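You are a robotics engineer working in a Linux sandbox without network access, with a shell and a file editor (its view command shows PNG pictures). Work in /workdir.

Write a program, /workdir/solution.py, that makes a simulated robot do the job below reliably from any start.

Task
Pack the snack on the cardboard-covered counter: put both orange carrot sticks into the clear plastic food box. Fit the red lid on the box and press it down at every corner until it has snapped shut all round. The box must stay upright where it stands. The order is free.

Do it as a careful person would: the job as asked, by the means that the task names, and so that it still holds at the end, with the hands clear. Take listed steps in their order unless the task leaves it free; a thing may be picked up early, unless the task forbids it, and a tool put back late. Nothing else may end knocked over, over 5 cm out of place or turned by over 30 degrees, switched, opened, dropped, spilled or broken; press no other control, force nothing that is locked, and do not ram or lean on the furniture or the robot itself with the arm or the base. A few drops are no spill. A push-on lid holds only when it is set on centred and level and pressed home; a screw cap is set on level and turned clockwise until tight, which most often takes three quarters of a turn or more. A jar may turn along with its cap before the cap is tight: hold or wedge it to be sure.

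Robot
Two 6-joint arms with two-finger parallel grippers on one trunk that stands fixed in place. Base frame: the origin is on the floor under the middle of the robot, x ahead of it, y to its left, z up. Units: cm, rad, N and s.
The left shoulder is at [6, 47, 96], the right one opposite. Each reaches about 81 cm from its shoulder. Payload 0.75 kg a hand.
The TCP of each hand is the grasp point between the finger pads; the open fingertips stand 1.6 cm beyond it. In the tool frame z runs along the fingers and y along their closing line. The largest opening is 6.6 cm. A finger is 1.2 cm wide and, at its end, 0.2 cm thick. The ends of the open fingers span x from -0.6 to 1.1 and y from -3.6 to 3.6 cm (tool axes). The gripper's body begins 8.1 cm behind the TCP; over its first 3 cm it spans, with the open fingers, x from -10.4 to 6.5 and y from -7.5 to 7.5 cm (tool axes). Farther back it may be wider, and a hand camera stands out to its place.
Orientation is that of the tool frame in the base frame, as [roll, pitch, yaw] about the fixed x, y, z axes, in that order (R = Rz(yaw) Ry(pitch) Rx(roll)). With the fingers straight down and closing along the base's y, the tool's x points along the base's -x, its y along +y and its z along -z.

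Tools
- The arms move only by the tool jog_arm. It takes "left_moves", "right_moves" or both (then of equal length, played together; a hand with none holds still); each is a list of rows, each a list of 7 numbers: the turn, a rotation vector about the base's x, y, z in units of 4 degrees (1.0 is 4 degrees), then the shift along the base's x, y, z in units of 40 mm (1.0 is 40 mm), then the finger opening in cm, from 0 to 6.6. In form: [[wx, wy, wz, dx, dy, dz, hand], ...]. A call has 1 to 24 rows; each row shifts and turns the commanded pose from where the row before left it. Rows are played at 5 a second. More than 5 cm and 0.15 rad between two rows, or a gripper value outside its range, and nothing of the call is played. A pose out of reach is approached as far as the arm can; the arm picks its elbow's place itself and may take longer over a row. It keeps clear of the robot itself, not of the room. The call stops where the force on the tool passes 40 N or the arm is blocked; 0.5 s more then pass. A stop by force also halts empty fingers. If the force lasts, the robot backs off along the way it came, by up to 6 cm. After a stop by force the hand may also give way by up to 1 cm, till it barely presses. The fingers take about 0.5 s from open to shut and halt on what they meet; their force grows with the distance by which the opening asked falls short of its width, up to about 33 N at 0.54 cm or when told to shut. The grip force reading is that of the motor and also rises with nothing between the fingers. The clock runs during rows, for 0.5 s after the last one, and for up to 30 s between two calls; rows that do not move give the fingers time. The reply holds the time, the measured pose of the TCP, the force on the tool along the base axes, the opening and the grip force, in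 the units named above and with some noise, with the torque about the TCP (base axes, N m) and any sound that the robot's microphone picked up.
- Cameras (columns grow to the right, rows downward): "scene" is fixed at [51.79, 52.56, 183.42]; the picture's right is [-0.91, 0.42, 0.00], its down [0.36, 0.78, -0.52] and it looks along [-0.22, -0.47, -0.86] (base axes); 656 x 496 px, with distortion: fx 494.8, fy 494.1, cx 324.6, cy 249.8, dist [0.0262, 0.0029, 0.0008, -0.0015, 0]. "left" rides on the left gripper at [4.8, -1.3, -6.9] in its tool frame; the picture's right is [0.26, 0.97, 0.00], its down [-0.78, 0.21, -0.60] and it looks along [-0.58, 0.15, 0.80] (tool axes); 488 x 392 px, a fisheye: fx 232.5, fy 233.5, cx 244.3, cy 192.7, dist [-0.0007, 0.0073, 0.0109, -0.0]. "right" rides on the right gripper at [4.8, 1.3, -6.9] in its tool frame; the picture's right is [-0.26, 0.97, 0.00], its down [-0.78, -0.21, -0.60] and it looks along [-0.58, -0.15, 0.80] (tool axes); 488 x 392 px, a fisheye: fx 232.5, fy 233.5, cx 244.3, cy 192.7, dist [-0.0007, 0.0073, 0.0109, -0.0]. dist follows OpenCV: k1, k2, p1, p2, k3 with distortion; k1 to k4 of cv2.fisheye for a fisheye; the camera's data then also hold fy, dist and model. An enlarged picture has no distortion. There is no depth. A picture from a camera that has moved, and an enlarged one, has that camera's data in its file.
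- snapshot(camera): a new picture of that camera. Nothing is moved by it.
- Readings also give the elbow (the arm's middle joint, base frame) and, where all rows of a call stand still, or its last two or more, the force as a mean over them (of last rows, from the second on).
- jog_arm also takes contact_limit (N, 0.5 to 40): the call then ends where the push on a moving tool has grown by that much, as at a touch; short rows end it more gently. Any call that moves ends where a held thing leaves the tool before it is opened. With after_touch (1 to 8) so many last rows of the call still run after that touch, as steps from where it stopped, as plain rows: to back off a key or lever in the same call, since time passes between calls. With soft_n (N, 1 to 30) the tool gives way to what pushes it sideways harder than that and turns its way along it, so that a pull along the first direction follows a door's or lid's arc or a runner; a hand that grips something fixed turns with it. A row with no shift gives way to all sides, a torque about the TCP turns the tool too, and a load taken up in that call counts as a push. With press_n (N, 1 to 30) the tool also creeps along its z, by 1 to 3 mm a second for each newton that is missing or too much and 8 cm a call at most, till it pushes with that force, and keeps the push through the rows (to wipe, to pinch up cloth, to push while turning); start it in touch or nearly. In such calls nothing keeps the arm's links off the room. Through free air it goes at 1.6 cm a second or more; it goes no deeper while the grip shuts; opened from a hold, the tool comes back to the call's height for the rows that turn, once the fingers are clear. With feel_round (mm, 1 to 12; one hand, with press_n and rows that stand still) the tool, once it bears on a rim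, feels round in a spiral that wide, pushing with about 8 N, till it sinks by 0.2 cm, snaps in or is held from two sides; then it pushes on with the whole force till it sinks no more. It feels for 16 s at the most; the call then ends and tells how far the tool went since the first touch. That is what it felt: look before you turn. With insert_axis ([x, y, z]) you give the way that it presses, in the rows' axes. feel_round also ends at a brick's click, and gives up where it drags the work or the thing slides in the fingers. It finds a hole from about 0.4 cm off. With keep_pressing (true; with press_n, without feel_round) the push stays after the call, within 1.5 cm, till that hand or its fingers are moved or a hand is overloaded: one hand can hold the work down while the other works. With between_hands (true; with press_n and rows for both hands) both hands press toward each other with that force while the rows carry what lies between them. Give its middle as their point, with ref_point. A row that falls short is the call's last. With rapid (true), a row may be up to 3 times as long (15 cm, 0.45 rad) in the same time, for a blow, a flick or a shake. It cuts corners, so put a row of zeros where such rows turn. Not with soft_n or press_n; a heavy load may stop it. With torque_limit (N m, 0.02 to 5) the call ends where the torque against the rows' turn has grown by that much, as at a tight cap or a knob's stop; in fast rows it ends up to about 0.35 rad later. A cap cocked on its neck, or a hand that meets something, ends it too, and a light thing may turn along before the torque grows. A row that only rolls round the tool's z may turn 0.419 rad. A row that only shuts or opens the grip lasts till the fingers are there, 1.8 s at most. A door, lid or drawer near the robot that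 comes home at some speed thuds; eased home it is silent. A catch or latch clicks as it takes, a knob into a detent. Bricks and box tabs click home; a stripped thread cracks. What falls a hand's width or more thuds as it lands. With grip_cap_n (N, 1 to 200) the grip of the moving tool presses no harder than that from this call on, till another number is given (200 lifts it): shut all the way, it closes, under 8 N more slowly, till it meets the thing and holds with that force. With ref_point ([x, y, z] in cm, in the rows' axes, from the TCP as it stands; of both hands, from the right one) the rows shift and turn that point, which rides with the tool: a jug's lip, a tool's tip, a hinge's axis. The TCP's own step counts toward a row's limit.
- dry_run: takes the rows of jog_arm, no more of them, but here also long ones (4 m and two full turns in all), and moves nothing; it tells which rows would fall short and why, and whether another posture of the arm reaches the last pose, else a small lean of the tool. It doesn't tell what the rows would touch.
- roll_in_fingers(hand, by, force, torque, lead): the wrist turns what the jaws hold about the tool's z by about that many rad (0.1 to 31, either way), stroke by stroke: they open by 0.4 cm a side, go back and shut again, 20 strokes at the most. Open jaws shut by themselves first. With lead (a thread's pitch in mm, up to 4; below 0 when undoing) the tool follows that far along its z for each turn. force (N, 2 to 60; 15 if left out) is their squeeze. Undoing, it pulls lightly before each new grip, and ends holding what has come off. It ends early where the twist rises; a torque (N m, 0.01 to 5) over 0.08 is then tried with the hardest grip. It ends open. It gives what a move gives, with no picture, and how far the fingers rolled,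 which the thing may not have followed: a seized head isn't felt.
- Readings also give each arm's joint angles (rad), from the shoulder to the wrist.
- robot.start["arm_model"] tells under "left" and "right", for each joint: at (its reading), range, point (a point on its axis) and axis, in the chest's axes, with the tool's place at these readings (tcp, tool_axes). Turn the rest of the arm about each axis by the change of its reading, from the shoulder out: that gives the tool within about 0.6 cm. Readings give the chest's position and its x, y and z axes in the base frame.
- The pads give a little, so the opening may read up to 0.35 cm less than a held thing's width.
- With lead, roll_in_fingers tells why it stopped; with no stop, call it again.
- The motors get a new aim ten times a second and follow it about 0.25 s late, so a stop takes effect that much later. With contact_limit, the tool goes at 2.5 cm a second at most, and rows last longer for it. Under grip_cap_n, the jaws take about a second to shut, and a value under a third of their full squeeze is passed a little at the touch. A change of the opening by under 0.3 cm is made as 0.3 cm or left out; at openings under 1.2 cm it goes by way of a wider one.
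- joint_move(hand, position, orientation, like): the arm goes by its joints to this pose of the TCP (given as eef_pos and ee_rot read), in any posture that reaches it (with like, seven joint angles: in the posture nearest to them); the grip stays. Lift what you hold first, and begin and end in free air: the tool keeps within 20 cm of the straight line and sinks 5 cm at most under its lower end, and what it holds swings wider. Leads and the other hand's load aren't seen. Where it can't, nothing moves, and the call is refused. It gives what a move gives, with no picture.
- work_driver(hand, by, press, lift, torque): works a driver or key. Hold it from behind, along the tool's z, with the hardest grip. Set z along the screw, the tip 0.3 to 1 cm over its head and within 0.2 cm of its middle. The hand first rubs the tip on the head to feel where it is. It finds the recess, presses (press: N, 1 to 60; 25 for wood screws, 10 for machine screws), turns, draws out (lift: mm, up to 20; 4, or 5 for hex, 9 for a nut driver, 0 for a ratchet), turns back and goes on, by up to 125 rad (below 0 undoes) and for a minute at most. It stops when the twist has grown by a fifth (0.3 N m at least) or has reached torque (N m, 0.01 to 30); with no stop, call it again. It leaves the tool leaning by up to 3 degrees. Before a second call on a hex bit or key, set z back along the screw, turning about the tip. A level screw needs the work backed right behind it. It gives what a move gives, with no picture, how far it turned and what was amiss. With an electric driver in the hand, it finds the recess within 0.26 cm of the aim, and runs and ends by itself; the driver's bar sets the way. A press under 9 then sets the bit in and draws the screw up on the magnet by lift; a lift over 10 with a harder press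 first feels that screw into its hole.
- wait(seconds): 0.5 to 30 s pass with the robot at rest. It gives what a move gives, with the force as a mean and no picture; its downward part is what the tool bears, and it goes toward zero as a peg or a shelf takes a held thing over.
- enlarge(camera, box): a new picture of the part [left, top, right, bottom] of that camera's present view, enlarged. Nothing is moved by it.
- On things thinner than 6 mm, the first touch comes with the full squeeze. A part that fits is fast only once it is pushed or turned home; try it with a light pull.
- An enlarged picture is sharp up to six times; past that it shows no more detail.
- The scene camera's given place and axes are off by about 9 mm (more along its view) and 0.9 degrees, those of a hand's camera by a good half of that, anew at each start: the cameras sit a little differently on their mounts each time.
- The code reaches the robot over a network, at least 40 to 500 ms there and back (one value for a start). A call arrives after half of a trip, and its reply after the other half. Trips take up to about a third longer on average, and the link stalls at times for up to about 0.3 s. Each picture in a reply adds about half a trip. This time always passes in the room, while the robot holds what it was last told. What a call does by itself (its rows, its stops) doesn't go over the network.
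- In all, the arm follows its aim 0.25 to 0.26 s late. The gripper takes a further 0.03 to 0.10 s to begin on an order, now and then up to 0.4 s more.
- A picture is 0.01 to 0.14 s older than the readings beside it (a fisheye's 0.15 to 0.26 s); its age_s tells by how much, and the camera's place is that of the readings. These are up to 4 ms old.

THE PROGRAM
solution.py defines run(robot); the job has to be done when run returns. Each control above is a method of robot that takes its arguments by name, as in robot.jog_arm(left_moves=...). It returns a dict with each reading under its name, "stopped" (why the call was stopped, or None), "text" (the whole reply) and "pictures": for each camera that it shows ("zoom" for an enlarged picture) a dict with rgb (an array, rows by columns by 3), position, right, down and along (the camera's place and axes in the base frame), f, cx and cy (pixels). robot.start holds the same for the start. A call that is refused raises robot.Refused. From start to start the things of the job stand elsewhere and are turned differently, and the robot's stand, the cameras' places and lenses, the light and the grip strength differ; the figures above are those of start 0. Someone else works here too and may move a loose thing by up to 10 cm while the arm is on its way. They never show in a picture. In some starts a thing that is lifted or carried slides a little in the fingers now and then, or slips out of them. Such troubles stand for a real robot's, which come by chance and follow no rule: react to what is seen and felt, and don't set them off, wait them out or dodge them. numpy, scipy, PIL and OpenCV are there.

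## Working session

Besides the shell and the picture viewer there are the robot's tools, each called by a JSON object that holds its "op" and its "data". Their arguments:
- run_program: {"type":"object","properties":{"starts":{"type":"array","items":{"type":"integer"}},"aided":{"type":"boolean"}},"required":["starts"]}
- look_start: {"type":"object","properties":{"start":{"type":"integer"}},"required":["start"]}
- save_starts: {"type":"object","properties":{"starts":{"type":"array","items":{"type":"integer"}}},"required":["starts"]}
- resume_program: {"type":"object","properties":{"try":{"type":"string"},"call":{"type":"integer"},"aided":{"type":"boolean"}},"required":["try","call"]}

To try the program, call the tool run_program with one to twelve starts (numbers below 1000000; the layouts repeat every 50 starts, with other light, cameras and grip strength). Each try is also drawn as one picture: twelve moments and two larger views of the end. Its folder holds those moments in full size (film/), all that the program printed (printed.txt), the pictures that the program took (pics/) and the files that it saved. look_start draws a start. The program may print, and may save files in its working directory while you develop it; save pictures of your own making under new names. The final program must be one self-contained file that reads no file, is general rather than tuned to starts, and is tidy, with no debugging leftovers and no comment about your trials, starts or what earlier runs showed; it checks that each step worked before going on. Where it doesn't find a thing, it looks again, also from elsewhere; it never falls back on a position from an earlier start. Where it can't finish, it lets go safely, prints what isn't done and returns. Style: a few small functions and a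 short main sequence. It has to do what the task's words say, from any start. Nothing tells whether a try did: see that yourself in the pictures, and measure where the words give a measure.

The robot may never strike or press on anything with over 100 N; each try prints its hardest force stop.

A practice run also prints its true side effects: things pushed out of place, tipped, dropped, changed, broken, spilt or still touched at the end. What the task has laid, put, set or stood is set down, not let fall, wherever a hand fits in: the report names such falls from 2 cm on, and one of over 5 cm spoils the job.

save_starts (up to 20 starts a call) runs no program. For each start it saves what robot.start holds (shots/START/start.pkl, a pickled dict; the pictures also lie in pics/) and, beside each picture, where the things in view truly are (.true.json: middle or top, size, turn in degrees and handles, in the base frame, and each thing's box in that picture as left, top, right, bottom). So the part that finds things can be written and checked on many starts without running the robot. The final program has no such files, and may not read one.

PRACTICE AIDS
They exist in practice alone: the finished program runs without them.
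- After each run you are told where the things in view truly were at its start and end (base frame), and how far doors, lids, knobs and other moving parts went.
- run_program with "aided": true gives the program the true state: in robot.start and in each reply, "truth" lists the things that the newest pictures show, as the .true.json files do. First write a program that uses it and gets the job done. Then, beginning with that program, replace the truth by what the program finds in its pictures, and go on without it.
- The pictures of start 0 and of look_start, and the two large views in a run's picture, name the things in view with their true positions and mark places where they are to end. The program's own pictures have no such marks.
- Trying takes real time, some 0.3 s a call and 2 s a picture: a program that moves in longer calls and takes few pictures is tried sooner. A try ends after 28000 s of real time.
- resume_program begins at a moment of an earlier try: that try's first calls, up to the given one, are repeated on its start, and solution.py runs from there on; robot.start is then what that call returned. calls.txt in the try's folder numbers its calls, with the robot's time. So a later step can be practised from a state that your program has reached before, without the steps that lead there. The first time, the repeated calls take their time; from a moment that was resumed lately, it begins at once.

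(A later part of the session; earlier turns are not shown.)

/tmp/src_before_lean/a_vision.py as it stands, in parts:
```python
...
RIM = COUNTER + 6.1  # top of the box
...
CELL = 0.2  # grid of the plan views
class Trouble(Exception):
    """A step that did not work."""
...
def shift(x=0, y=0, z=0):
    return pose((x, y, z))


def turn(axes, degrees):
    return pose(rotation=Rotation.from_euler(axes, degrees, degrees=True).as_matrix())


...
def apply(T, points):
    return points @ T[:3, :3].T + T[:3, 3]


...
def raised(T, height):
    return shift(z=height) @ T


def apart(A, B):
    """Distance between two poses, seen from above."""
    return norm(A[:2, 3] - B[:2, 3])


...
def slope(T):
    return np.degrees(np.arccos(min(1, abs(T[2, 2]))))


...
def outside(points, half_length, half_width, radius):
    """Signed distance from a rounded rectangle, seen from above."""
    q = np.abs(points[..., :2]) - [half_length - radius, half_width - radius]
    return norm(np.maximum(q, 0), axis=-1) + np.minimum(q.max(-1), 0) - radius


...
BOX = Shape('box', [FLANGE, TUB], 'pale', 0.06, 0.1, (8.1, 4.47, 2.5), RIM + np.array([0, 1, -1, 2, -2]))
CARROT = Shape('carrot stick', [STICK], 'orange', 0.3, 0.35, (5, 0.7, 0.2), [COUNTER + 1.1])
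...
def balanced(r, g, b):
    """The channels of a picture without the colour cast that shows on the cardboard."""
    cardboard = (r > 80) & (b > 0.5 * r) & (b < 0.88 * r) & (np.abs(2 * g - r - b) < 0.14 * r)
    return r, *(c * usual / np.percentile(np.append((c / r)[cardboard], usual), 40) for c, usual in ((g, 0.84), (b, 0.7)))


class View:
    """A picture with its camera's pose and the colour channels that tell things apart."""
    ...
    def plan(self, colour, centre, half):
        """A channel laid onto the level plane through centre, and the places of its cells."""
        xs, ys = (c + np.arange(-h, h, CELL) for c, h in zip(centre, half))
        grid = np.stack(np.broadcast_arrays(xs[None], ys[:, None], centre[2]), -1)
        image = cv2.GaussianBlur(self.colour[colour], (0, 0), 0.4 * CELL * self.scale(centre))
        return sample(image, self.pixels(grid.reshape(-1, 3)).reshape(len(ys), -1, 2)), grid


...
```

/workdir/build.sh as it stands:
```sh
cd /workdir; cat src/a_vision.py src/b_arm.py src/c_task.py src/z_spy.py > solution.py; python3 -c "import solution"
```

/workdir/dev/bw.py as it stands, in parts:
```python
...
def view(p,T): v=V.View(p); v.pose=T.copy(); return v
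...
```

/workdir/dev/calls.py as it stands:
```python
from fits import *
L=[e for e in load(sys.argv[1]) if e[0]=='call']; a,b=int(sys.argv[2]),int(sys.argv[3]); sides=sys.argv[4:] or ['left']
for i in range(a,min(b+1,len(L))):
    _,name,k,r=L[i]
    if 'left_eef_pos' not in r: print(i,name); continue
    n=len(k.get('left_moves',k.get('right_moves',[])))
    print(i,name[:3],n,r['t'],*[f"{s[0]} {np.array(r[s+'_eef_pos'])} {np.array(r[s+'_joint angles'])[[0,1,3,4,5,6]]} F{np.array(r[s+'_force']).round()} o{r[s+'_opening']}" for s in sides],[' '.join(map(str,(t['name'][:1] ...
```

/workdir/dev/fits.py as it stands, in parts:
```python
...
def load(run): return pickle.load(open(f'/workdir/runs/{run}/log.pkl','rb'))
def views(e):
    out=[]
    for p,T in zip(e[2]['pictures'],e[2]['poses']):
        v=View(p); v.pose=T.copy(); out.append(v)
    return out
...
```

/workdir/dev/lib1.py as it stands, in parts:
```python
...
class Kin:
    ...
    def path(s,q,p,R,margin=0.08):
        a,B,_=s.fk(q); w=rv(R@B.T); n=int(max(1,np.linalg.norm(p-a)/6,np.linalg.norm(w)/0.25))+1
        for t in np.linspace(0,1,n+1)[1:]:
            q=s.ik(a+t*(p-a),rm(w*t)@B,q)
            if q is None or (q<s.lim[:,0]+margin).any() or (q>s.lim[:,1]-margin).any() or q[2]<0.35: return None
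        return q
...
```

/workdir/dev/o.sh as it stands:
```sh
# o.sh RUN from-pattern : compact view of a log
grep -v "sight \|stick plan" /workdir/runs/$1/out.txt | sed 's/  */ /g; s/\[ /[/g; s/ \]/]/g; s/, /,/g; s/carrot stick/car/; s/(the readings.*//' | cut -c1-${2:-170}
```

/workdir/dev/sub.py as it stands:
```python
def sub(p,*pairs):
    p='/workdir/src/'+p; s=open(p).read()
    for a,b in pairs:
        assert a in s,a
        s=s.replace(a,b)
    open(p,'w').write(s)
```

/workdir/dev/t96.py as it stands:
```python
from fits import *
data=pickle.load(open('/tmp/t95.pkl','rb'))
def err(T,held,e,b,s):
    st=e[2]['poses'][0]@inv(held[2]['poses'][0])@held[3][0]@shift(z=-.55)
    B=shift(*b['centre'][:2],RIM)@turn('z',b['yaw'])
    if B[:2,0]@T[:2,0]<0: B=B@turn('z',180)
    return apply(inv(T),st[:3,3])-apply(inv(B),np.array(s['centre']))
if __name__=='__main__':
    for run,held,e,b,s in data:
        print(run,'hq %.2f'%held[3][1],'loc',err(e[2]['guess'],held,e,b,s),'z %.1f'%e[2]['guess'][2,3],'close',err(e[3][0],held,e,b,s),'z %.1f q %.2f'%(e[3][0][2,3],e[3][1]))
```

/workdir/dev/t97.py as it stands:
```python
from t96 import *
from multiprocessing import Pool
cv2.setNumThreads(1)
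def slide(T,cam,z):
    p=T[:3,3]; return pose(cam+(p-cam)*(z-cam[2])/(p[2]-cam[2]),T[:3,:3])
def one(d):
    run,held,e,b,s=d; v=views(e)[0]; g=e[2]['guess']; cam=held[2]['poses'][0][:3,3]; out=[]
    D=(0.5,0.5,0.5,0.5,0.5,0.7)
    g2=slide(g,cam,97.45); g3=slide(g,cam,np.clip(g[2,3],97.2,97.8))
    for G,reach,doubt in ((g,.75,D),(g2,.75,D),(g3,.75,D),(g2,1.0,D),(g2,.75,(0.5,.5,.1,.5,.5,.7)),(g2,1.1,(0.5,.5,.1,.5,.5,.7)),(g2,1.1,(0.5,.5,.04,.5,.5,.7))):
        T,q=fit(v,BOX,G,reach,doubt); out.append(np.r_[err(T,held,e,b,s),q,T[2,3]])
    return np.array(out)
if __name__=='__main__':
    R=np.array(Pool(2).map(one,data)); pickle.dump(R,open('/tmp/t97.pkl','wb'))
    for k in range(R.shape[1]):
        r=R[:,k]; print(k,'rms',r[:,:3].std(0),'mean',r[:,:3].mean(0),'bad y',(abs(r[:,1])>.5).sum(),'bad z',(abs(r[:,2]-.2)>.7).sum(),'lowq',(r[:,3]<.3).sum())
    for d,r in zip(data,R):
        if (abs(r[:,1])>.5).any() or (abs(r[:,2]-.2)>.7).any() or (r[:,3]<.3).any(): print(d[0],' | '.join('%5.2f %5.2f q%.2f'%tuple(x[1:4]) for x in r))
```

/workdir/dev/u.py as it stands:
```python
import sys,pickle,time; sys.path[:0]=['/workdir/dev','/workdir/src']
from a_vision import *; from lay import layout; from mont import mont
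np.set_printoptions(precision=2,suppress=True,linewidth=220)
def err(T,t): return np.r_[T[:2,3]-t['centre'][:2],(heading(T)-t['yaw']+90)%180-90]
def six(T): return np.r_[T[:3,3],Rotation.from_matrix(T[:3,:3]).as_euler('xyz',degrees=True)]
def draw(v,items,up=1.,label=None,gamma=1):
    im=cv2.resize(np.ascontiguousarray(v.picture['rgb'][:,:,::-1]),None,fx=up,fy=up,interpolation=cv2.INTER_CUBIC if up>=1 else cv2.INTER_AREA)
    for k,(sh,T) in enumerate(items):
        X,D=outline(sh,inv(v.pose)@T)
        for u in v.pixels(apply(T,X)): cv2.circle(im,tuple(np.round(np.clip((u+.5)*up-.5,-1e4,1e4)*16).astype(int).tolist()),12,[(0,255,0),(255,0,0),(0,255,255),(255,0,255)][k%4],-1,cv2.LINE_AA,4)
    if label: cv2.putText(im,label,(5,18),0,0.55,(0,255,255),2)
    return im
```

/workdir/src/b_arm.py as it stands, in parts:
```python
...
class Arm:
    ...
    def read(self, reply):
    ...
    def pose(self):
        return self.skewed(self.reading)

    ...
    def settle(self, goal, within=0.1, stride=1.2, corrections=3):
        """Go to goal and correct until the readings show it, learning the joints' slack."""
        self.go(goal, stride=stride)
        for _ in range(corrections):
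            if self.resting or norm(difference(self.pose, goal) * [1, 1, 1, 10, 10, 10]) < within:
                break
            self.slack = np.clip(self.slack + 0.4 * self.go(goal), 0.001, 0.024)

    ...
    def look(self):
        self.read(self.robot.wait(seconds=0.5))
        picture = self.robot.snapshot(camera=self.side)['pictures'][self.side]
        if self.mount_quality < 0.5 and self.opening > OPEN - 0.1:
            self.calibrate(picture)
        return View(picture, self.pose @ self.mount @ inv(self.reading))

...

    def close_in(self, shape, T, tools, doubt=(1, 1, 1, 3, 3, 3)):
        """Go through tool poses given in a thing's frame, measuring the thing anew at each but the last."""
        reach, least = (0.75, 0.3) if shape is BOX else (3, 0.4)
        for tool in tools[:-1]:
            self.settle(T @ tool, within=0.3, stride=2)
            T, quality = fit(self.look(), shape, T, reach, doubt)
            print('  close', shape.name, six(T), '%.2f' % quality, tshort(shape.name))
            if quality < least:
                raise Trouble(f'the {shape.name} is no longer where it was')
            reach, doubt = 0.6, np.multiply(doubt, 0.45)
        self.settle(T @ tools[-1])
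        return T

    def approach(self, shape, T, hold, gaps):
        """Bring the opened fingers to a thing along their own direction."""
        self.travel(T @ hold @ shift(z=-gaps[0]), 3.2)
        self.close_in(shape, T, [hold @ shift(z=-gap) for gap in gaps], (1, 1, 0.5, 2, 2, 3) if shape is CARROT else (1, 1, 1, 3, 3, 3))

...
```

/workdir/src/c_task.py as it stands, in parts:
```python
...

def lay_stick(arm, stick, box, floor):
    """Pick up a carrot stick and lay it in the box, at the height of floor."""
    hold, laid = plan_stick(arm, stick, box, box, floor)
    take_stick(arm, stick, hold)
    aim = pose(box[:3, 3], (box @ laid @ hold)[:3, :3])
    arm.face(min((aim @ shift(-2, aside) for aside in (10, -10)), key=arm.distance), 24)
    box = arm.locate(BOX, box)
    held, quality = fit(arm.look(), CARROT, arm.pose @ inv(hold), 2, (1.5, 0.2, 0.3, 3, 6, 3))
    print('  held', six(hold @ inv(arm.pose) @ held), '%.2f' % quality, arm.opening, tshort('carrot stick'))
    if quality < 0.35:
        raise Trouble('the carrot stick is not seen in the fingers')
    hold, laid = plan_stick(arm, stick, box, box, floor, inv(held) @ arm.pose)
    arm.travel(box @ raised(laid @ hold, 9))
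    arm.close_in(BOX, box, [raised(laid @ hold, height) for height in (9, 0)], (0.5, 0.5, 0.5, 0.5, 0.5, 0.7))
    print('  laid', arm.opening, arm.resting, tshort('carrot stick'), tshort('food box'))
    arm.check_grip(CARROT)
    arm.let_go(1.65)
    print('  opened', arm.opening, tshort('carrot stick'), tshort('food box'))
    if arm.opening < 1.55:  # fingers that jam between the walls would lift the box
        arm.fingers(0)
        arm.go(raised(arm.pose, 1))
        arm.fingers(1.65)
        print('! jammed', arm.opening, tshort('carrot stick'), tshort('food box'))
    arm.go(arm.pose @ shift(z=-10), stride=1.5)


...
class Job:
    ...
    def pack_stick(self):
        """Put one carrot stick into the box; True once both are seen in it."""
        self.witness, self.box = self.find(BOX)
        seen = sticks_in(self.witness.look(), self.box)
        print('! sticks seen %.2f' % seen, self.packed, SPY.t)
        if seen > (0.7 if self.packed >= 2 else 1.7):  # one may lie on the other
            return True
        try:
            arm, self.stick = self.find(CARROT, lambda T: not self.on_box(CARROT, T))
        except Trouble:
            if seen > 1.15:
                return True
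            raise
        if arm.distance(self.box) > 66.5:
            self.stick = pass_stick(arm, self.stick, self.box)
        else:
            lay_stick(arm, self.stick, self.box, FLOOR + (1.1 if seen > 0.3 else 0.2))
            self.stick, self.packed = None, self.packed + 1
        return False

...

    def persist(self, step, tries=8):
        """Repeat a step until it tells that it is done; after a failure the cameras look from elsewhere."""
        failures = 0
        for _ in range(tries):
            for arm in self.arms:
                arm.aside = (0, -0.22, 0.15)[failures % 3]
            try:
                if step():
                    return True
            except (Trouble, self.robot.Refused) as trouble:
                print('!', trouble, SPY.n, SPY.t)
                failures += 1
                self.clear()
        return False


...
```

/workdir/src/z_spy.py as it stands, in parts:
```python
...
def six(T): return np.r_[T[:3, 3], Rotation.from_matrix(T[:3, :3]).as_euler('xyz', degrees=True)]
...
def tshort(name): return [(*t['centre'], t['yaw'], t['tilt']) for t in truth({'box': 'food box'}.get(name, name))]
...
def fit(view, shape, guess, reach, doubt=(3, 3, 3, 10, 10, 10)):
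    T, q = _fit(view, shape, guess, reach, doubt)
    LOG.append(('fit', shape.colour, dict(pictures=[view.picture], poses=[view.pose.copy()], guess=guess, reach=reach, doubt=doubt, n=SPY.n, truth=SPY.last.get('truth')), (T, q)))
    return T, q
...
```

```bash
cd /workdir; grep -h "sight box" runs/0{42,43,47,50,52}_*/out.txt | wc -l; for r in 042_start112 042_start119 050_start135; do echo $r; grep -E "sight box|find |close box" runs/$r/out.txt | head -22 | cut -c1-100; done
```

```text
976
042_start112
find box [34.86  7.49 98.8   0.    0.   27.21] left 3 4.5
    sight box [35.92  4.51 97.09 -2.67 -2.52 27.33] m 0.71
find carrot stick [ 42.93  36.5   93.32   0.     0.   158.33] left 10 27.4
    sight box [34.82  4.92 96.77  1.39 -0.57 26.97] m 0.98
  close box [34.9   4.54 97.3   0.01  0.15 26.64] 0.67 [(35.2, 5.0, 94.5, 26.0, 0)]
find box [34.88  4.88 96.71  0.    0.   27.33] left 44 87.2
    sight box [34.79  4.39 96.8  -3.12 -0.6  27.79] m 0.86
find carrot stick [28.24 26.02 93.49  0.    0.   20.26] left 52 105.5
    sight box [34.38  5.23 96.66  3.97  0.48 26.99] m 0.86
  close box [34.95  4.43 97.27 -0.    0.12 26.62] 0.68 [(35.2, 5.0, 94.5, 26.0, 0)]
find box [34.21  5.11 96.52  0.    0.   27.79] left 83 160.2
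    sight box [34.95  4.15 96.81 -4.71 -0.57 27.84] m 0.83
find lid [ 32.02 -16.69  97.8    0.     0.    91.4 ] right 91 178.6
    sight box [34.32  4.16 96.97  3.18  4.33 23.57] m 0.87
    sight box [ 44.37  13.61 103.38  -7.13  -4.48  91.09] m 0.33
    sight box [34.79  4.74 96.01 13.55  3.29 26.96] m 0.40
    sight box [ 35.4    7.96  95.88 -17.69   1.52  28.18] m 0.16
! the left camera does not find the box 100 203.9
find lid [ 31.65 -16.23  97.1    0.     0.    90.81] right 103 216.6
    sight box [35.3   3.94 97.42 -0.1   0.6  23.82] m 0.92
    sight box [34.77  4.68 95.95 13.68  3.12 27.08] m 0.42
    sight box [35.65  9.48 97.46 -8.77  1.31 28.6 ] m 0.22
042_start119
find box [38.78  1.93 96.45  0.    0.   14.14] left 3 4.5
    sight box [37.68  2.72 96.62 -0.96  3.6  15.75] m 0.83
    sight box [ 49.78 -11.39 100.58  -1.56  -5.2   94.19] m 0.42
find carrot stick [39.   16.53 93.22  0.    0.    1.83] left 10 23.4
    sight box [38.43  2.92 97.01 -0.1   0.25 15.  ] m 0.96
  close box [38.66  2.86 97.45 -0.    0.27 15.08] 0.68 [(38.7, 1.9, 94.5, 14.0, 0)]
find box [38.47  3.2  96.74  0.    0.   15.75] left 46 75.7
    sight box [38.81  3.4  96.28 -5.03 -0.92 15.37] m 0.77
    sight box [ 50.48  -7.7  102.91   8.97 -16.72 164.15] m 0.24
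find carrot stick [33.81 34.52 92.37  0.    0.   64.28] left 54 93.0
    sight box [38.21  4.16 95.68  0.61 -0.55 16.18] m 0.85
    sight box [ 45.42  -6.29 101.68   4.13   6.33  -3.06] m 0.19
  close box [38.16  4.12 95.72  0.    0.17 15.31] 0.38 [(39.0, 2.2, 94.5, 14.0, 0)]
find box [38.15  4.78 95.8   0.    0.   15.37] left 86 145.6
    sight box [37.57  6.66 96.35  1.78  1.52 15.17] m 0.86
    sight box [ 49.11  -6.17 100.19  -6.62  -2.14  84.29] m 0.26
find lid [ 30.52 -17.03  92.53   0.     0.    90.21] right 94 163.1
    sight box [38.38  3.66 97.03 -0.94  2.23 14.15] m 0.82
    sight box [ 35.52  -1.86  99.39   1.92   4.84 104.16] m 0.21
    sight box [38.61  4.6  96.93 11.38  1.4  14.09] m 0.49
050_start135
find box [44.75 10.02 97.95  0.    0.   96.11] left 3 4.4
    sight box [45.32 11.3  95.9  -4.8  -0.56 96.76] m 0.78
find carrot stick [58.98 26.78 92.72  0.    0.   87.18] left 10 28.4
    sight box [44.14 11.41 96.06  6.1  -2.65 97.92] m 0.75
  close box [45.39 10.32 97.42  0.03 -0.03 97.44] 0.63 [(45.2, 9.5, 94.5, -84.0, 0)]
find box [43.97 10.98 95.48  0.    0.   96.76] left 50 95.4
    sight box [45.56 10.31 96.69 -4.53  2.05 96.98] m 0.86
find carrot stick [ 38.75  30.81  92.69   0.     0.   119.82] left 58 112.5
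    sight box [44.35 11.04 96.52  4.5  -2.01 97.57] m 0.84
  close box [45.16 10.07 97.37  0.04  0.02 97.15] 0.65 [(45.0, 9.3, 94.5, -84.0, 0)]
find box [44.29 10.7  96.1   0.    0.   96.98] left 93 172.0
    sight box [45.41 10.3  96.86 -3.09  1.6  97.21] m 0.92
find lid [ 40.85 -16.48  94.75   0.     0.    88.95] right 101 189.5
    sight box [46.11  8.03 95.96 -2.53  6.26 97.73] m 0.67
    sight box [ 48.67  12.72 103.04  -6.16   5.46  91.78] m 0.41
    sight box [ 45.08   4.58  98.61  -8.49  -5.57 106.24] m 0.34
    sight box [ 53.6   11.62 102.08   0.05  -0.63  11.5 ] m 0.32
    sight box [43.45 10.03 97.02  7.28 -1.99 95.32] m 0.61
    sight box [ 46.4   15.78 101.21   6.91  -8.73  92.57] m 0.05
find lid [ 41.15 -16.42  94.6    0.     0.    88.95] right 134 261.9
    sight box [46.33  9.08 96.12 -3.25  0.05 98.32] m 0.60
    sight box [ 44.1    7.01 100.55  -1.8   -8.92 106.25] m 0.30
```

```bash
cd /workdir/dev; cat > t99.py <<'E'
from t98 import *
from t97 import slide
def one(d):
    run,held,e,b,s=d; v=views(e)[0]; g=e[2]['guess']; out=[]; cam=held[2]['poses'][0][:3,3]
    for reach in (1.1,):
        for G in (g,slide(g,cam,RIM),slide(g,v.pose[:3,3],RIM),pose([*g[:2,3],RIM],g[:3,:3])):
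            T,q=fit(v,BOX,G,reach,(.5,.5,.15,.5,.5,.7)); out.append(np.r_[err(T,held,e,b,s),q,T[2,3]])
    return np.array(out)
if __name__=='__main__':
    R=np.array(Pool(2).map(one,data)); R=np.concatenate([R,pickle.load(open('/tmp/t98.pkl','rb'))[:,[4]]],1)
    R[:,:,3]*=abs(R[:,:,4]-RIM)<1.2
    sets=[[k] for k in range(5)]+[[0,1],[0,2],[0,3],[0,4],[0,1,4],[0,2,4]]
    RR=np.array([[r[s][r[s][:,3].argmax()] for s in sets] for r in R])
    for k,s in enumerate(sets):
        r=RR[:,k]; ok=r[:,3]>=.22; print(s,'rms',r[ok,:3].std(0),'mean',r[ok,:3].mean(0),'bad y',(abs(r[ok,1])>.6).sum(),'bad z',(abs(r[ok,2]-.2)>.8).sum(),'lowq',(~ok).sum(),(r[:,3]<.3).sum())
    for d,r in zip(data,RR[:,5:]):
        if (abs(r[:,1])>.6).any() or (abs(r[:,2]-.2)>.8).any() or (r[:,3]<.3).any(): print(d[0],' | '.join('%5.2f %5.2f q%.2f'%tuple(x[1:4]) for x in r))
E
time python3 t99.py
```

```text
[0] rms [0.31 0.21 0.25] mean [ 0.03 -0.02  0.19] bad y 1 bad z 1 lowq 2 4
[1] rms [0.31 0.28 0.23] mean [ 0.02 -0.06  0.17] bad y 1 bad z 1 lowq 3 6
[2] rms [0.33 0.15 0.23] mean [ 0.   -0.04  0.16] bad y 0 bad z 1 lowq 0 4
[3] rms [0.32 0.23 0.23] mean [ 0.02 -0.02  0.16] bad y 1 bad z 1 lowq 0 5
[4] rms [0.24 0.14 0.23] mean [-0.01 -0.03  0.19] bad y 0 bad z 1 lowq 6 8
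[0, 1] rms [0.31 0.14 0.24] mean [ 0.03 -0.04  0.19] bad y 0 bad z 1 lowq 1 3
[0, 2] rms [0.31 0.15 0.24] mean [ 0.03 -0.04  0.19] bad y 0 bad z 1 lowq 0 2
[0, 3] rms [0.31 0.22 0.24] mean [ 0.03 -0.03  0.19] bad y 1 bad z 1 lowq 0 2
[0, 4] rms [0.27 0.14 0.23] mean [ 0.01 -0.04  0.2 ] bad y 0 bad z 1 lowq 1 3
[0, 1, 4] rms [0.26 0.15 0.23] mean [ 0.01 -0.04  0.2 ] bad y 0 bad z 1 lowq 0 2
[0, 2, 4] rms [0.27 0.15 0.23] mean [ 0.01 -0.04  0.2 ] bad y 0 bad z 1 lowq 0 2
026_start60 -0.33 -0.86 q0.73 | -0.33 -0.86 q0.73 | -0.33 -0.86 q0.73 | -0.33 -0.85 q0.73 | -0.33 -0.86 q0.73 | -0.33 -0.86 q0.73
042_start119 -0.54  0.53 q0.64 | -0.54  0.54 q0.65 | -0.54  0.53 q0.66 | -0.02  2.12 q0.00 | -0.54  0.53 q0.64 | -0.54  0.54 q0.65
052_start116 -0.03 -0.29 q0.25 | -0.03 -0.30 q0.25 | -0.03 -0.30 q0.25 | -0.04  0.17 q0.26 | -0.04  0.17 q0.26 | -0.04  0.17 q0.26
052_start116 -0.01 -0.36 q0.26 | -0.01 -0.36 q0.26 | -0.01 -0.19 q0.26 | -0.01 -0.19 q0.26 | -0.01 -0.36 q0.26 | -0.01 -0.36 q0.26
052_start122  0.25  0.35 q0.59 |  0.26  0.35 q0.59 |  1.72  0.86 q0.31 |  0.26  0.39 q0.59 |  0.26  0.39 q0.59 |  0.26  0.39 q0.59
052_start127 -3.49 -0.61 q0.05 | -0.56 -0.18 q0.48 | -0.56 -0.18 q0.48 | -0.44 -0.03 q0.58 | -0.44 -0.03 q0.58 | -0.44 -0.03 q0.58
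real	0m43.092s
user	1m20.703s
sys	0m0.796s
```

```bash
cd /workdir; python3 dev/calls.py 052_start127 40 56 left | cut -c1-170; sh dev/o.sh 052_start127 | head -14 | cut -c1-200; grep "stick plan" runs/052_start127/out.txt | head -8
```

```text
40 snapshot
41 jog 2 89.6 l [ 33.31   6.09 106.15] [ 1.05  0.15  1.45 -0.19  1.09 -0.9 ] F[  0.   1. -10.] o1.09 ['f 48.0 -3.7 94.5 -95 0', 'l 36.0 -27.0 93.3 -90 0'] 
42 jog 7 91.7 l [ 49.46  -2.17 102.87] [ 0.88  0.72  0.69 -0.12  1.1  -1.16] F[-21.  25. -10.] o1.09 ['f 48.0 -3.7 94.5 -95 0', 'l 36.0 -27.0 93.3 -90 0'] 
43 jog 2 92.8 l [ 49.5   -2.34 102.86] [ 0.88  0.74  0.66 -0.12  1.12 -1.16] F[-22.  28. -12.] o1.09 ['f 48.0 -3.7 94.5 -95 0', 'l 36.0 -27.0 93.3 -90 0'] 
44 jog 2 93.8 l [ 49.57  -2.49 103.13] [ 0.89  0.76  0.62 -0.13  1.15 -1.16] F[-7. 10. -2.] o1.09 ['f 48.0 -3.7 94.5 -95 0', 'l 36.0 -27.0 93.3 -90 0'] 
45 jog 2 94.9 l [ 49.5   -2.64 102.2 ] [ 0.89  0.76  0.65 -0.13  1.12 -1.16] F[ 21. -28.   8.] o1.09 ['f 48.0 -3.7 94.5 -95 0', 'l 36.0 -27.0 93.3 -90 0'] 
46 jog 2 96.2 l [ 49.49  -2.37 102.58] [ 0.89  0.75  0.65 -0.13  1.13 -1.15] F[ 16. -20.   3.] o1.09 ['f 48.0 -3.7 94.5 -95 0', 'l 36.0 -27.0 93.3 -90 0'] 
47 wai 0 97.3 l [ 49.5   -2.36 102.63] [ 0.89  0.75  0.65 -0.13  1.13 -1.15] F[ 11. -15.   1.] o1.09 ['f 48.0 -3.7 94.5 -95 0', 'l 36.0 -27.0 93.3 -90 0'] 
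48 snapshot
49 jog 7 98.9 l [ 49.52  -2.35 101.94] [ 0.89  0.75  0.68 -0.13  1.11 -1.15] F[-3.  5. -3.] o1.09 ['f 48.0 -3.7 94.5 -95 0', 'l 36.0 -27.0 93.3 -90 0'] stopped in row 3 (
50 jog 3 100.2 l [ 49.59  -2.43 104.33] [ 0.89  0.74  0.63 -0.13  1.14 -1.16] F[ -1.   2. -11.] o1.09 ['f 48.0 -3.7 94.5 -95 0', 'l 36.0 -27.0 93.3 -90 0'] 
51 jog 22 105.2 l [46.89 12.95 96.69] [ 0.77  0.32  1.55 -0.27  0.79  0.25] F[ 2. -2.  8.] o1.09 ['f 48.0 -3.7 94.5 -95 0', 'l 36.0 -27.0 93.3 -90 0'] 
52 jog 3 106.5 l [47.07 12.76 94.61] [ 0.74  0.34  1.59 -0.21  0.71  0.19] F[ 1. -2.  6.] o1.09 ['f 48.0 -3.7 94.5 -95 0', 'l 36.0 -27.0 93.3 -90 0'] 
53 jog 2 107.5 l [47.02 12.73 94.48] [ 0.74  0.34  1.59 -0.2   0.71  0.18] F[-4.  3.  3.] o1.09 ['f 48.0 -3.7 94.5 -95 0', 'l 36.0 -27.0 93.3 -90 0'] 
54 jog 2 108.6 l [47.05 12.76 94.47] [ 0.74  0.34  1.59 -0.21  0.71  0.18] F[-3.  3.  3.] o1.09 ['f 48.0 -3.7 94.5 -95 0', 'l 36.0 -27.0 93.3 -90 0'] 
55 jog 2 109.7 l [47.03 12.78 94.46] [ 0.74  0.34  1.59 -0.21  0.71  0.18] F[-13.  13.  -4.] o1.09 ['f 48.0 -3.7 94.5 -95 0', 'l 36.0 -27.0 93.3 -90 0'] 
56 jog 10 112.3 l [47.38 12.48 93.13] [ 0.74  0.36  1.61 -0.22  0.65  0.2 ] F[ 5. -4. 11.] o1.09 ['f 48.0 -3.7 94.5 -95 0', 'l 36.0 -27.0 93.3 -90 0'] 
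find box [46.54 -4.23 97.87 0. 0. 85.17] right 3 6.5
 found [47.72 -3.38 96.77 0. 0. 87.83] [(48.0,-3.7,94.5,-95.0,0)] skew [1.87 5.12 0.01]
! sticks seen 0.00 0 28.4
find car [48.92 8.95 92.64 0. 0. 146.77] left 10 32.0
 found [49.82 9.29 92.51 0. 0. 140.68] [(50.7,9.7,92.0,-35.0,0),(47.3,24.0,92.0,85.0,0)] skew [-0.67 -0.25 -0.]
 close car [50.34 9.97 92.19 -0.09 -0.79 142.1] 0.82 [(50.7,9.7,92.0,-35.0,0),(47.3,24.0,92.0,85.0,0)]
 close car [50.56 10.08 92.18 -0.1 -0.92 142.38] 0.86 [(50.7,9.7,92.0,-35.0,0),(47.3,24.0,92.0,85.0,0)]
 gripped 1.09 93.19 [(50.7,9.7,92.1,-34.0,6),(47.3,24.0,92.0,85.0,0)]
 held [-0.22 -0.12 -0.16 -0.46 -1.72 0.97] 0.78 1.09 [(33.1,1.9,102.5,-99.0,35),(47.3,24.0,92.0,85.0,0)]
 close box [47.7 -3.96 97.06 -0.04 -0.18 80.53] 0.34 [(48.0,-3.7,94.5,-95.0,0)]
 >> 49 98.9 ['stopped in row 3 (left hand): the force on the tool passed its limit at 40 N 
! the left arm was stopped: stopped in row 3 (left hand): the force on the tool passed its limit at 40 N 
find box [47.44 -3.87 96.82 0. 0. 81.18] right 61 123.2
 found [47.87 -3.35 97.07 0. 0. 87.93] [(48.0,-3.7,94.5,-95.0,0)] skew [2.09 4.59 0.03]
  stick plan 13.8 [  3.99  -3.29  27.59  -1.56  -1.96   1.13  -0.62 -14.89 -23.28] -0.041014039144914194
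  stick plan 9.4 [  4.01  -4.45  28.16  -1.37  -1.88   1.39  -3.45 -18.1  -25.99] -0.04751655953304579
  stick plan 14.1 [  4.01   2.28  -1.99   1.68  -2.11   1.81  -0.02 -24.18  23.53] -0.033889639063705346
  stick plan 8.8 [ -0.     0.     0.    -1.65  -2.03   1.44  -2.42 -18.71 -28.24] -0.05408212173841498
  stick plan 38.4 [ -0.    -0.     0.     2.29  15.57   1.14 -18.52   9.09  36.24] -0.0419788939751532
  stick plan 23.2 [-0.47 -7.44 24.03  1.75 -1.6   1.83 11.08  4.32 -2.43] -0.13860882267485441
  stick plan 9.1 [  3.89  -5.1   28.34  -1.6   -2.02   1.27  -1.44 -16.53 -24.59] -0.06129760187791977
  stick plan 14.8 [  4.01   1.76  -0.69   1.63  -2.14   1.85  -0.28 -24.73  25.03] -0.05337528735811381
```

```bash
cd /workdir/dev; cat > t100.py <<'E'
from fits import *
import glob,os
data=[]
for d in sorted(glob.glob('/workdir/runs/*')):
    run=os.path.basename(d)
    if int(run[:3]) not in (26,29,42,43,50,52) or not os.path.exists(d+'/log.pkl') or run=='050_start133': continue
    L=load(run); txt=open(d+'/out.txt').read().split('\n')
    ts=[(float(l.split()[-1]),float(l.split()[3])) for l in txt if l.startswith('! sticks seen')]
    for t,val in ts:
        i=max(i for i,e in enumerate(L) if e[0]=='call' and e[3].get('t')==t)
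        tr=L[i+1][3].get('truth') or L[i][3]['truth']; b=[x for x in tr if x['name']=='food box'][0]
        B=shift(*b['centre'][:2],RIM)@turn('z',b['yaw'])
        S=[apply(inv(B),np.array(x['centre'])) for x in tr if x['name']=='carrot stick']; S=[p for p in S if outside(p,*BOX.size)<0]
        F=[]; j=i-1
        while L[j][0]=='fit': F.append(L[j]); j-=1
        if not F: continue
        F=[f for f in F if apart(f[3][0],B)<5]; f=max(F,key=lambda f:f[3][1]/(1+(slope(f[3][0])/20)**2))
        data.append((run,val,S,f[2]['pictures'][0],inv(f[3][0])@f[2]['poses'][0]))
pickle.dump(data,open('/tmp/t100.pkl','wb')); print(len(data))
E
python3 t100.py; cat > t101.py <<'E'
from fits import *
data=pickle.load(open('/tmp/t100.pkl','rb')); rows=[]; ims=[]
for run,val,S,p,P in data:
    v=View(p); v.pose=P
    r,g,b=balanced(*v.rgb.transpose(2,0,1)+8); v.colour['warm']=1-(g+b)/2/r; v.colour['rg']=1-g/r
    out=[]
    for ch,th in (('rg',.05),('rg',.07),('warm',.07)):
        a,cells=v.plan(ch,np.array([0,0,-5.]),(9,9)); m=outside(cells,6.9,3.3,1.8)<0
        k=(a>np.nanmedian(a[m])+th)&m; out.append(k.sum()*CELL**2/14)
    rows.append((len(S),out[0],run,val,out,np.round(S,1).tolist()))
for n in range(3):
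    R=sorted(r for r in rows if r[0]==n); print(n,len(R),'old',np.percentile([r[3] for r in R],[0,5,50,95,100]),*[np.percentile([r[4][k] for r in R],[0,5,50,95,100]) for k in range(3)])
    for r in R[:4]+R[-4:]: print('   ',r[2],r[3],np.round(r[4],2),r[5])
E
python3 t101.py
```

```text
Traceback (most recent call last):
  File "/workdir/dev/t100.py", line 17, in <module>
    F=[f for f in F if apart(f[3][0],B)<5]; f=max(F,key=lambda f:f[3][1]/(1+(slope(f[3][0])/20)**2))
                                              ~~~^^^^^^^^^^^^^^^^^^^^^^^^^^^^^^^^^^^^^^^^^^^^^^^^^^^
ValueError: max() iterable argument is empty
Traceback (most recent call last):
  File "/workdir/dev/t101.py", line 2, in <module>
    data=pickle.load(open('/tmp/t100.pkl','rb')); rows=[]; ims=[]
                     ~~~~^^^^^^^^^^^^^^^^^^^^^^
FileNotFoundError: [Errno 2] No such file or directory: '/tmp/t100.pkl'
```

```bash
cd /workdir/dev; sed -i 's/F=\[f for f in F if apart(f\[3\]\[0\],B)<5\]; f=max/F=[f for f in F if apart(f[3][0],B)<6]\n        if not F: print("skip",run,t); continue\n        f=max/' t100.py; python3 t100.py; python3 t101.py
```

```text
skip 029_start67 48.8
219
0 77 old [0. 0. 0. 0. 0.] [0.   0.   0.   0.38 0.82] [0.   0.   0.   0.02 0.26] [0.   0.   0.   0.25 0.89]
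    026_start52 0.0 [0. 0. 0.] []
    026_start52 0.0 [0. 0. 0.] []
    026_start54 0.0 [0. 0. 0.] []
    026_start56 0.0 [0. 0. 0.] []
    029_start53 0.0 [0.67 0.02 0.19] []
    052_start103 0.0 [0.71 0.   0.89] []
    026_start53 0.0 [0.76 0.02 0.17] []
    026_start53 0.0 [0.82 0.02 0.24] []
1 75 old [0.55 0.67 0.87 1.06 1.13] [1.15 1.25 1.4  1.59 1.7 ] [1.09 1.15 1.31 1.42 1.5 ] [1.13 1.23 1.36 1.55 1.9 ]
    052_start122 0.65 [1.15 1.09 1.13] [[-1.4, -1.5, -5.2]]
    043_start123 0.68 [1.16 1.13 1.15] [[0.3, -0.0, -5.2]]
    052_start122 0.75 [1.19 1.11 1.16] [[-1.4, -1.5, -5.2]]
    052_start132 0.65 [1.24 1.19 1.21] [[-0.7, 1.8, -5.2]]
    043_start120 1.08 [1.59 1.5  1.55] [[0.6, 0.3, -5.2]]
    026_start53 0.72 [1.6  1.37 1.47] [[0.2, -0.1, -5.2]]
    042_start114 0.81 [1.69 1.41 1.65] [[-0.3, 0.0, -5.2]]
    052_start103 0.69 [1.7 1.4 1.9] [[-1.4, 0.1, -5.2]]
2 67 old [0.57 0.61 1.29 1.84 2.12] [1.2  1.28 1.77 2.57 2.7 ] [1.05 1.13 1.72 2.47 2.6 ] [1.17 1.22 1.76 2.52 2.64]
    052_start103 0.61 [1.2  1.09 1.18] [[-1.2, -0.1, -5.2], [-0.1, -2.7, -5.2]]
    052_start103 0.57 [1.23 1.1  1.17] [[-1.2, -0.1, -5.2], [-0.1, -2.7, -5.2]]
    052_start103 0.61 [1.26 1.13 1.2 ] [[-1.2, -0.1, -5.2], [-0.1, -2.7, -5.2]]
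    052_start103 0.62 [1.27 1.16 1.22] [[-1.2, -0.1, -5.2], [-0.1, -2.7, -5.2]]
    052_start105 1.82 [2.6  2.49 2.55] [[1.4, -0.3, -5.1], [-1.2, -2.1, -5.2]]
    050_start127 1.62 [2.65 2.5  2.63] [[0.6, 2.2, -5.2], [0.5, 0.1, -5.2]]
    026_start63 1.73 [2.69 2.55 2.64] [[-0.5, 0.5, -5.1], [-0.0, 2.5, -5.2]]
    026_start64 1.83 [2.7  2.6  2.64] [[0.1, 2.3, -5.2], [-0.7, -0.2, -5.1]]
```

```bash
cd /workdir; python3 - <<'E'
import sys; sys.path.insert(0,'dev')
from sub import sub
sub('c_task.py',("""def lay_stick(arm, stick, box, floor):
""","""def see_box_below(view, box):
    \"\"\"Measure the partly hidden box; a fit to one of its inner outlines shows by a wrong height.\"\"\"
    sight = (box - view.pose)[:3, 3]
    guesses = box, shift(*sight * (RIM - box[2, 3]) / sight[2]) @ box
    fits = [fit(view, BOX, guess, 1.1, (0.5, 0.5, 0.15, 0.5, 0.5, 0.7)) for guess in guesses]
    for box, quality in sorted(fits, key=lambda entry: -entry[1]):
        print('  close box', six(box), '%.2f' % quality, tshort('box'))
        if quality > 0.23 and abs(box[2, 3] - RIM) < 1.2:
            return box
    raise Trouble('the box is no longer where it was')


def lay_stick(arm, stick, box, floor):
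"""),("if quality < 0.35:\n        raise Trouble('the carrot stick is not seen","if quality < 0.2:\n        raise Trouble('the carrot stick is not seen"),
("""    arm.close_in(BOX, box, [raised(laid @ hold, height) for height in (9, 0)], (0.5, 0.5, 0.5, 0.5, 0.5, 0.7))
""","""    arm.settle(box @ raised(laid @ hold, 9), within=0.3, corrections=1)
    arm.settle(see_box_below(arm.look(), box) @ laid @ hold)
"""),
("""        if seen > (0.7 if self.packed >= 2 else 1.7):  # one may lie on the other
            return True
""","""        self.packed = max(self.packed, int(seen > 0.3))
        if seen > (0.7 if self.packed >= 2 else 1.7):  # one may lie on the other
            return True
"""),
("""            if seen > 1.15:
                return True
""","""            if seen > 1.15 or self.packed >= 2:  # none is left outside, and the box's wall may hide them
                return True
"""),("(1.1 if seen > 0.3 else 0.2)","(1.1 if self.packed else 0.2)"),("def persist(self, step, tries=8)","def persist(self, step, tries=9)"))
sub('b_arm.py',("""        reach, least = (0.75, 0.3) if shape is BOX else (3, 0.4)
""","""        reach, doubt = 3, (1, 1, 0.5, 2, 2, 3) if shape is CARROT else (1, 1, 1, 3, 3, 3)
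"""),("def close_in(self, shape, T, tools, doubt=(1, 1, 1, 3, 3, 3)):","def close_in(self, shape, T, tools):"),("            if quality < least:\n                raise Trouble(f'the {shape.name} is no","            if quality < 0.4:\n                raise Trouble(f'the {shape.name} is no"),
("for gap in gaps], (1, 1, 0.5, 2, 2, 3) if shape is CARROT else (1, 1, 1, 3, 3, 3))","for gap in gaps])"))
E
grep -n "close_in" src/*.py; sh build.sh; python3 dev/fake.py 0 | tail -3
```

```text
src/b_arm.py:225:    def close_in(self, shape, T, tools):
src/b_arm.py:241:        self.close_in(shape, T, [hold @ shift(z=-gap) for gap in gaps])
src/c_task.py:221:    lid = arm.close_in(LID, lid, [raised(inv(lid) @ above, height) for height in (0, -3.9)])
! Not done: the carrot sticks are not both in the box, and the lid is not on.
! end 347 314.09999999999354
 11.75558614730835
```

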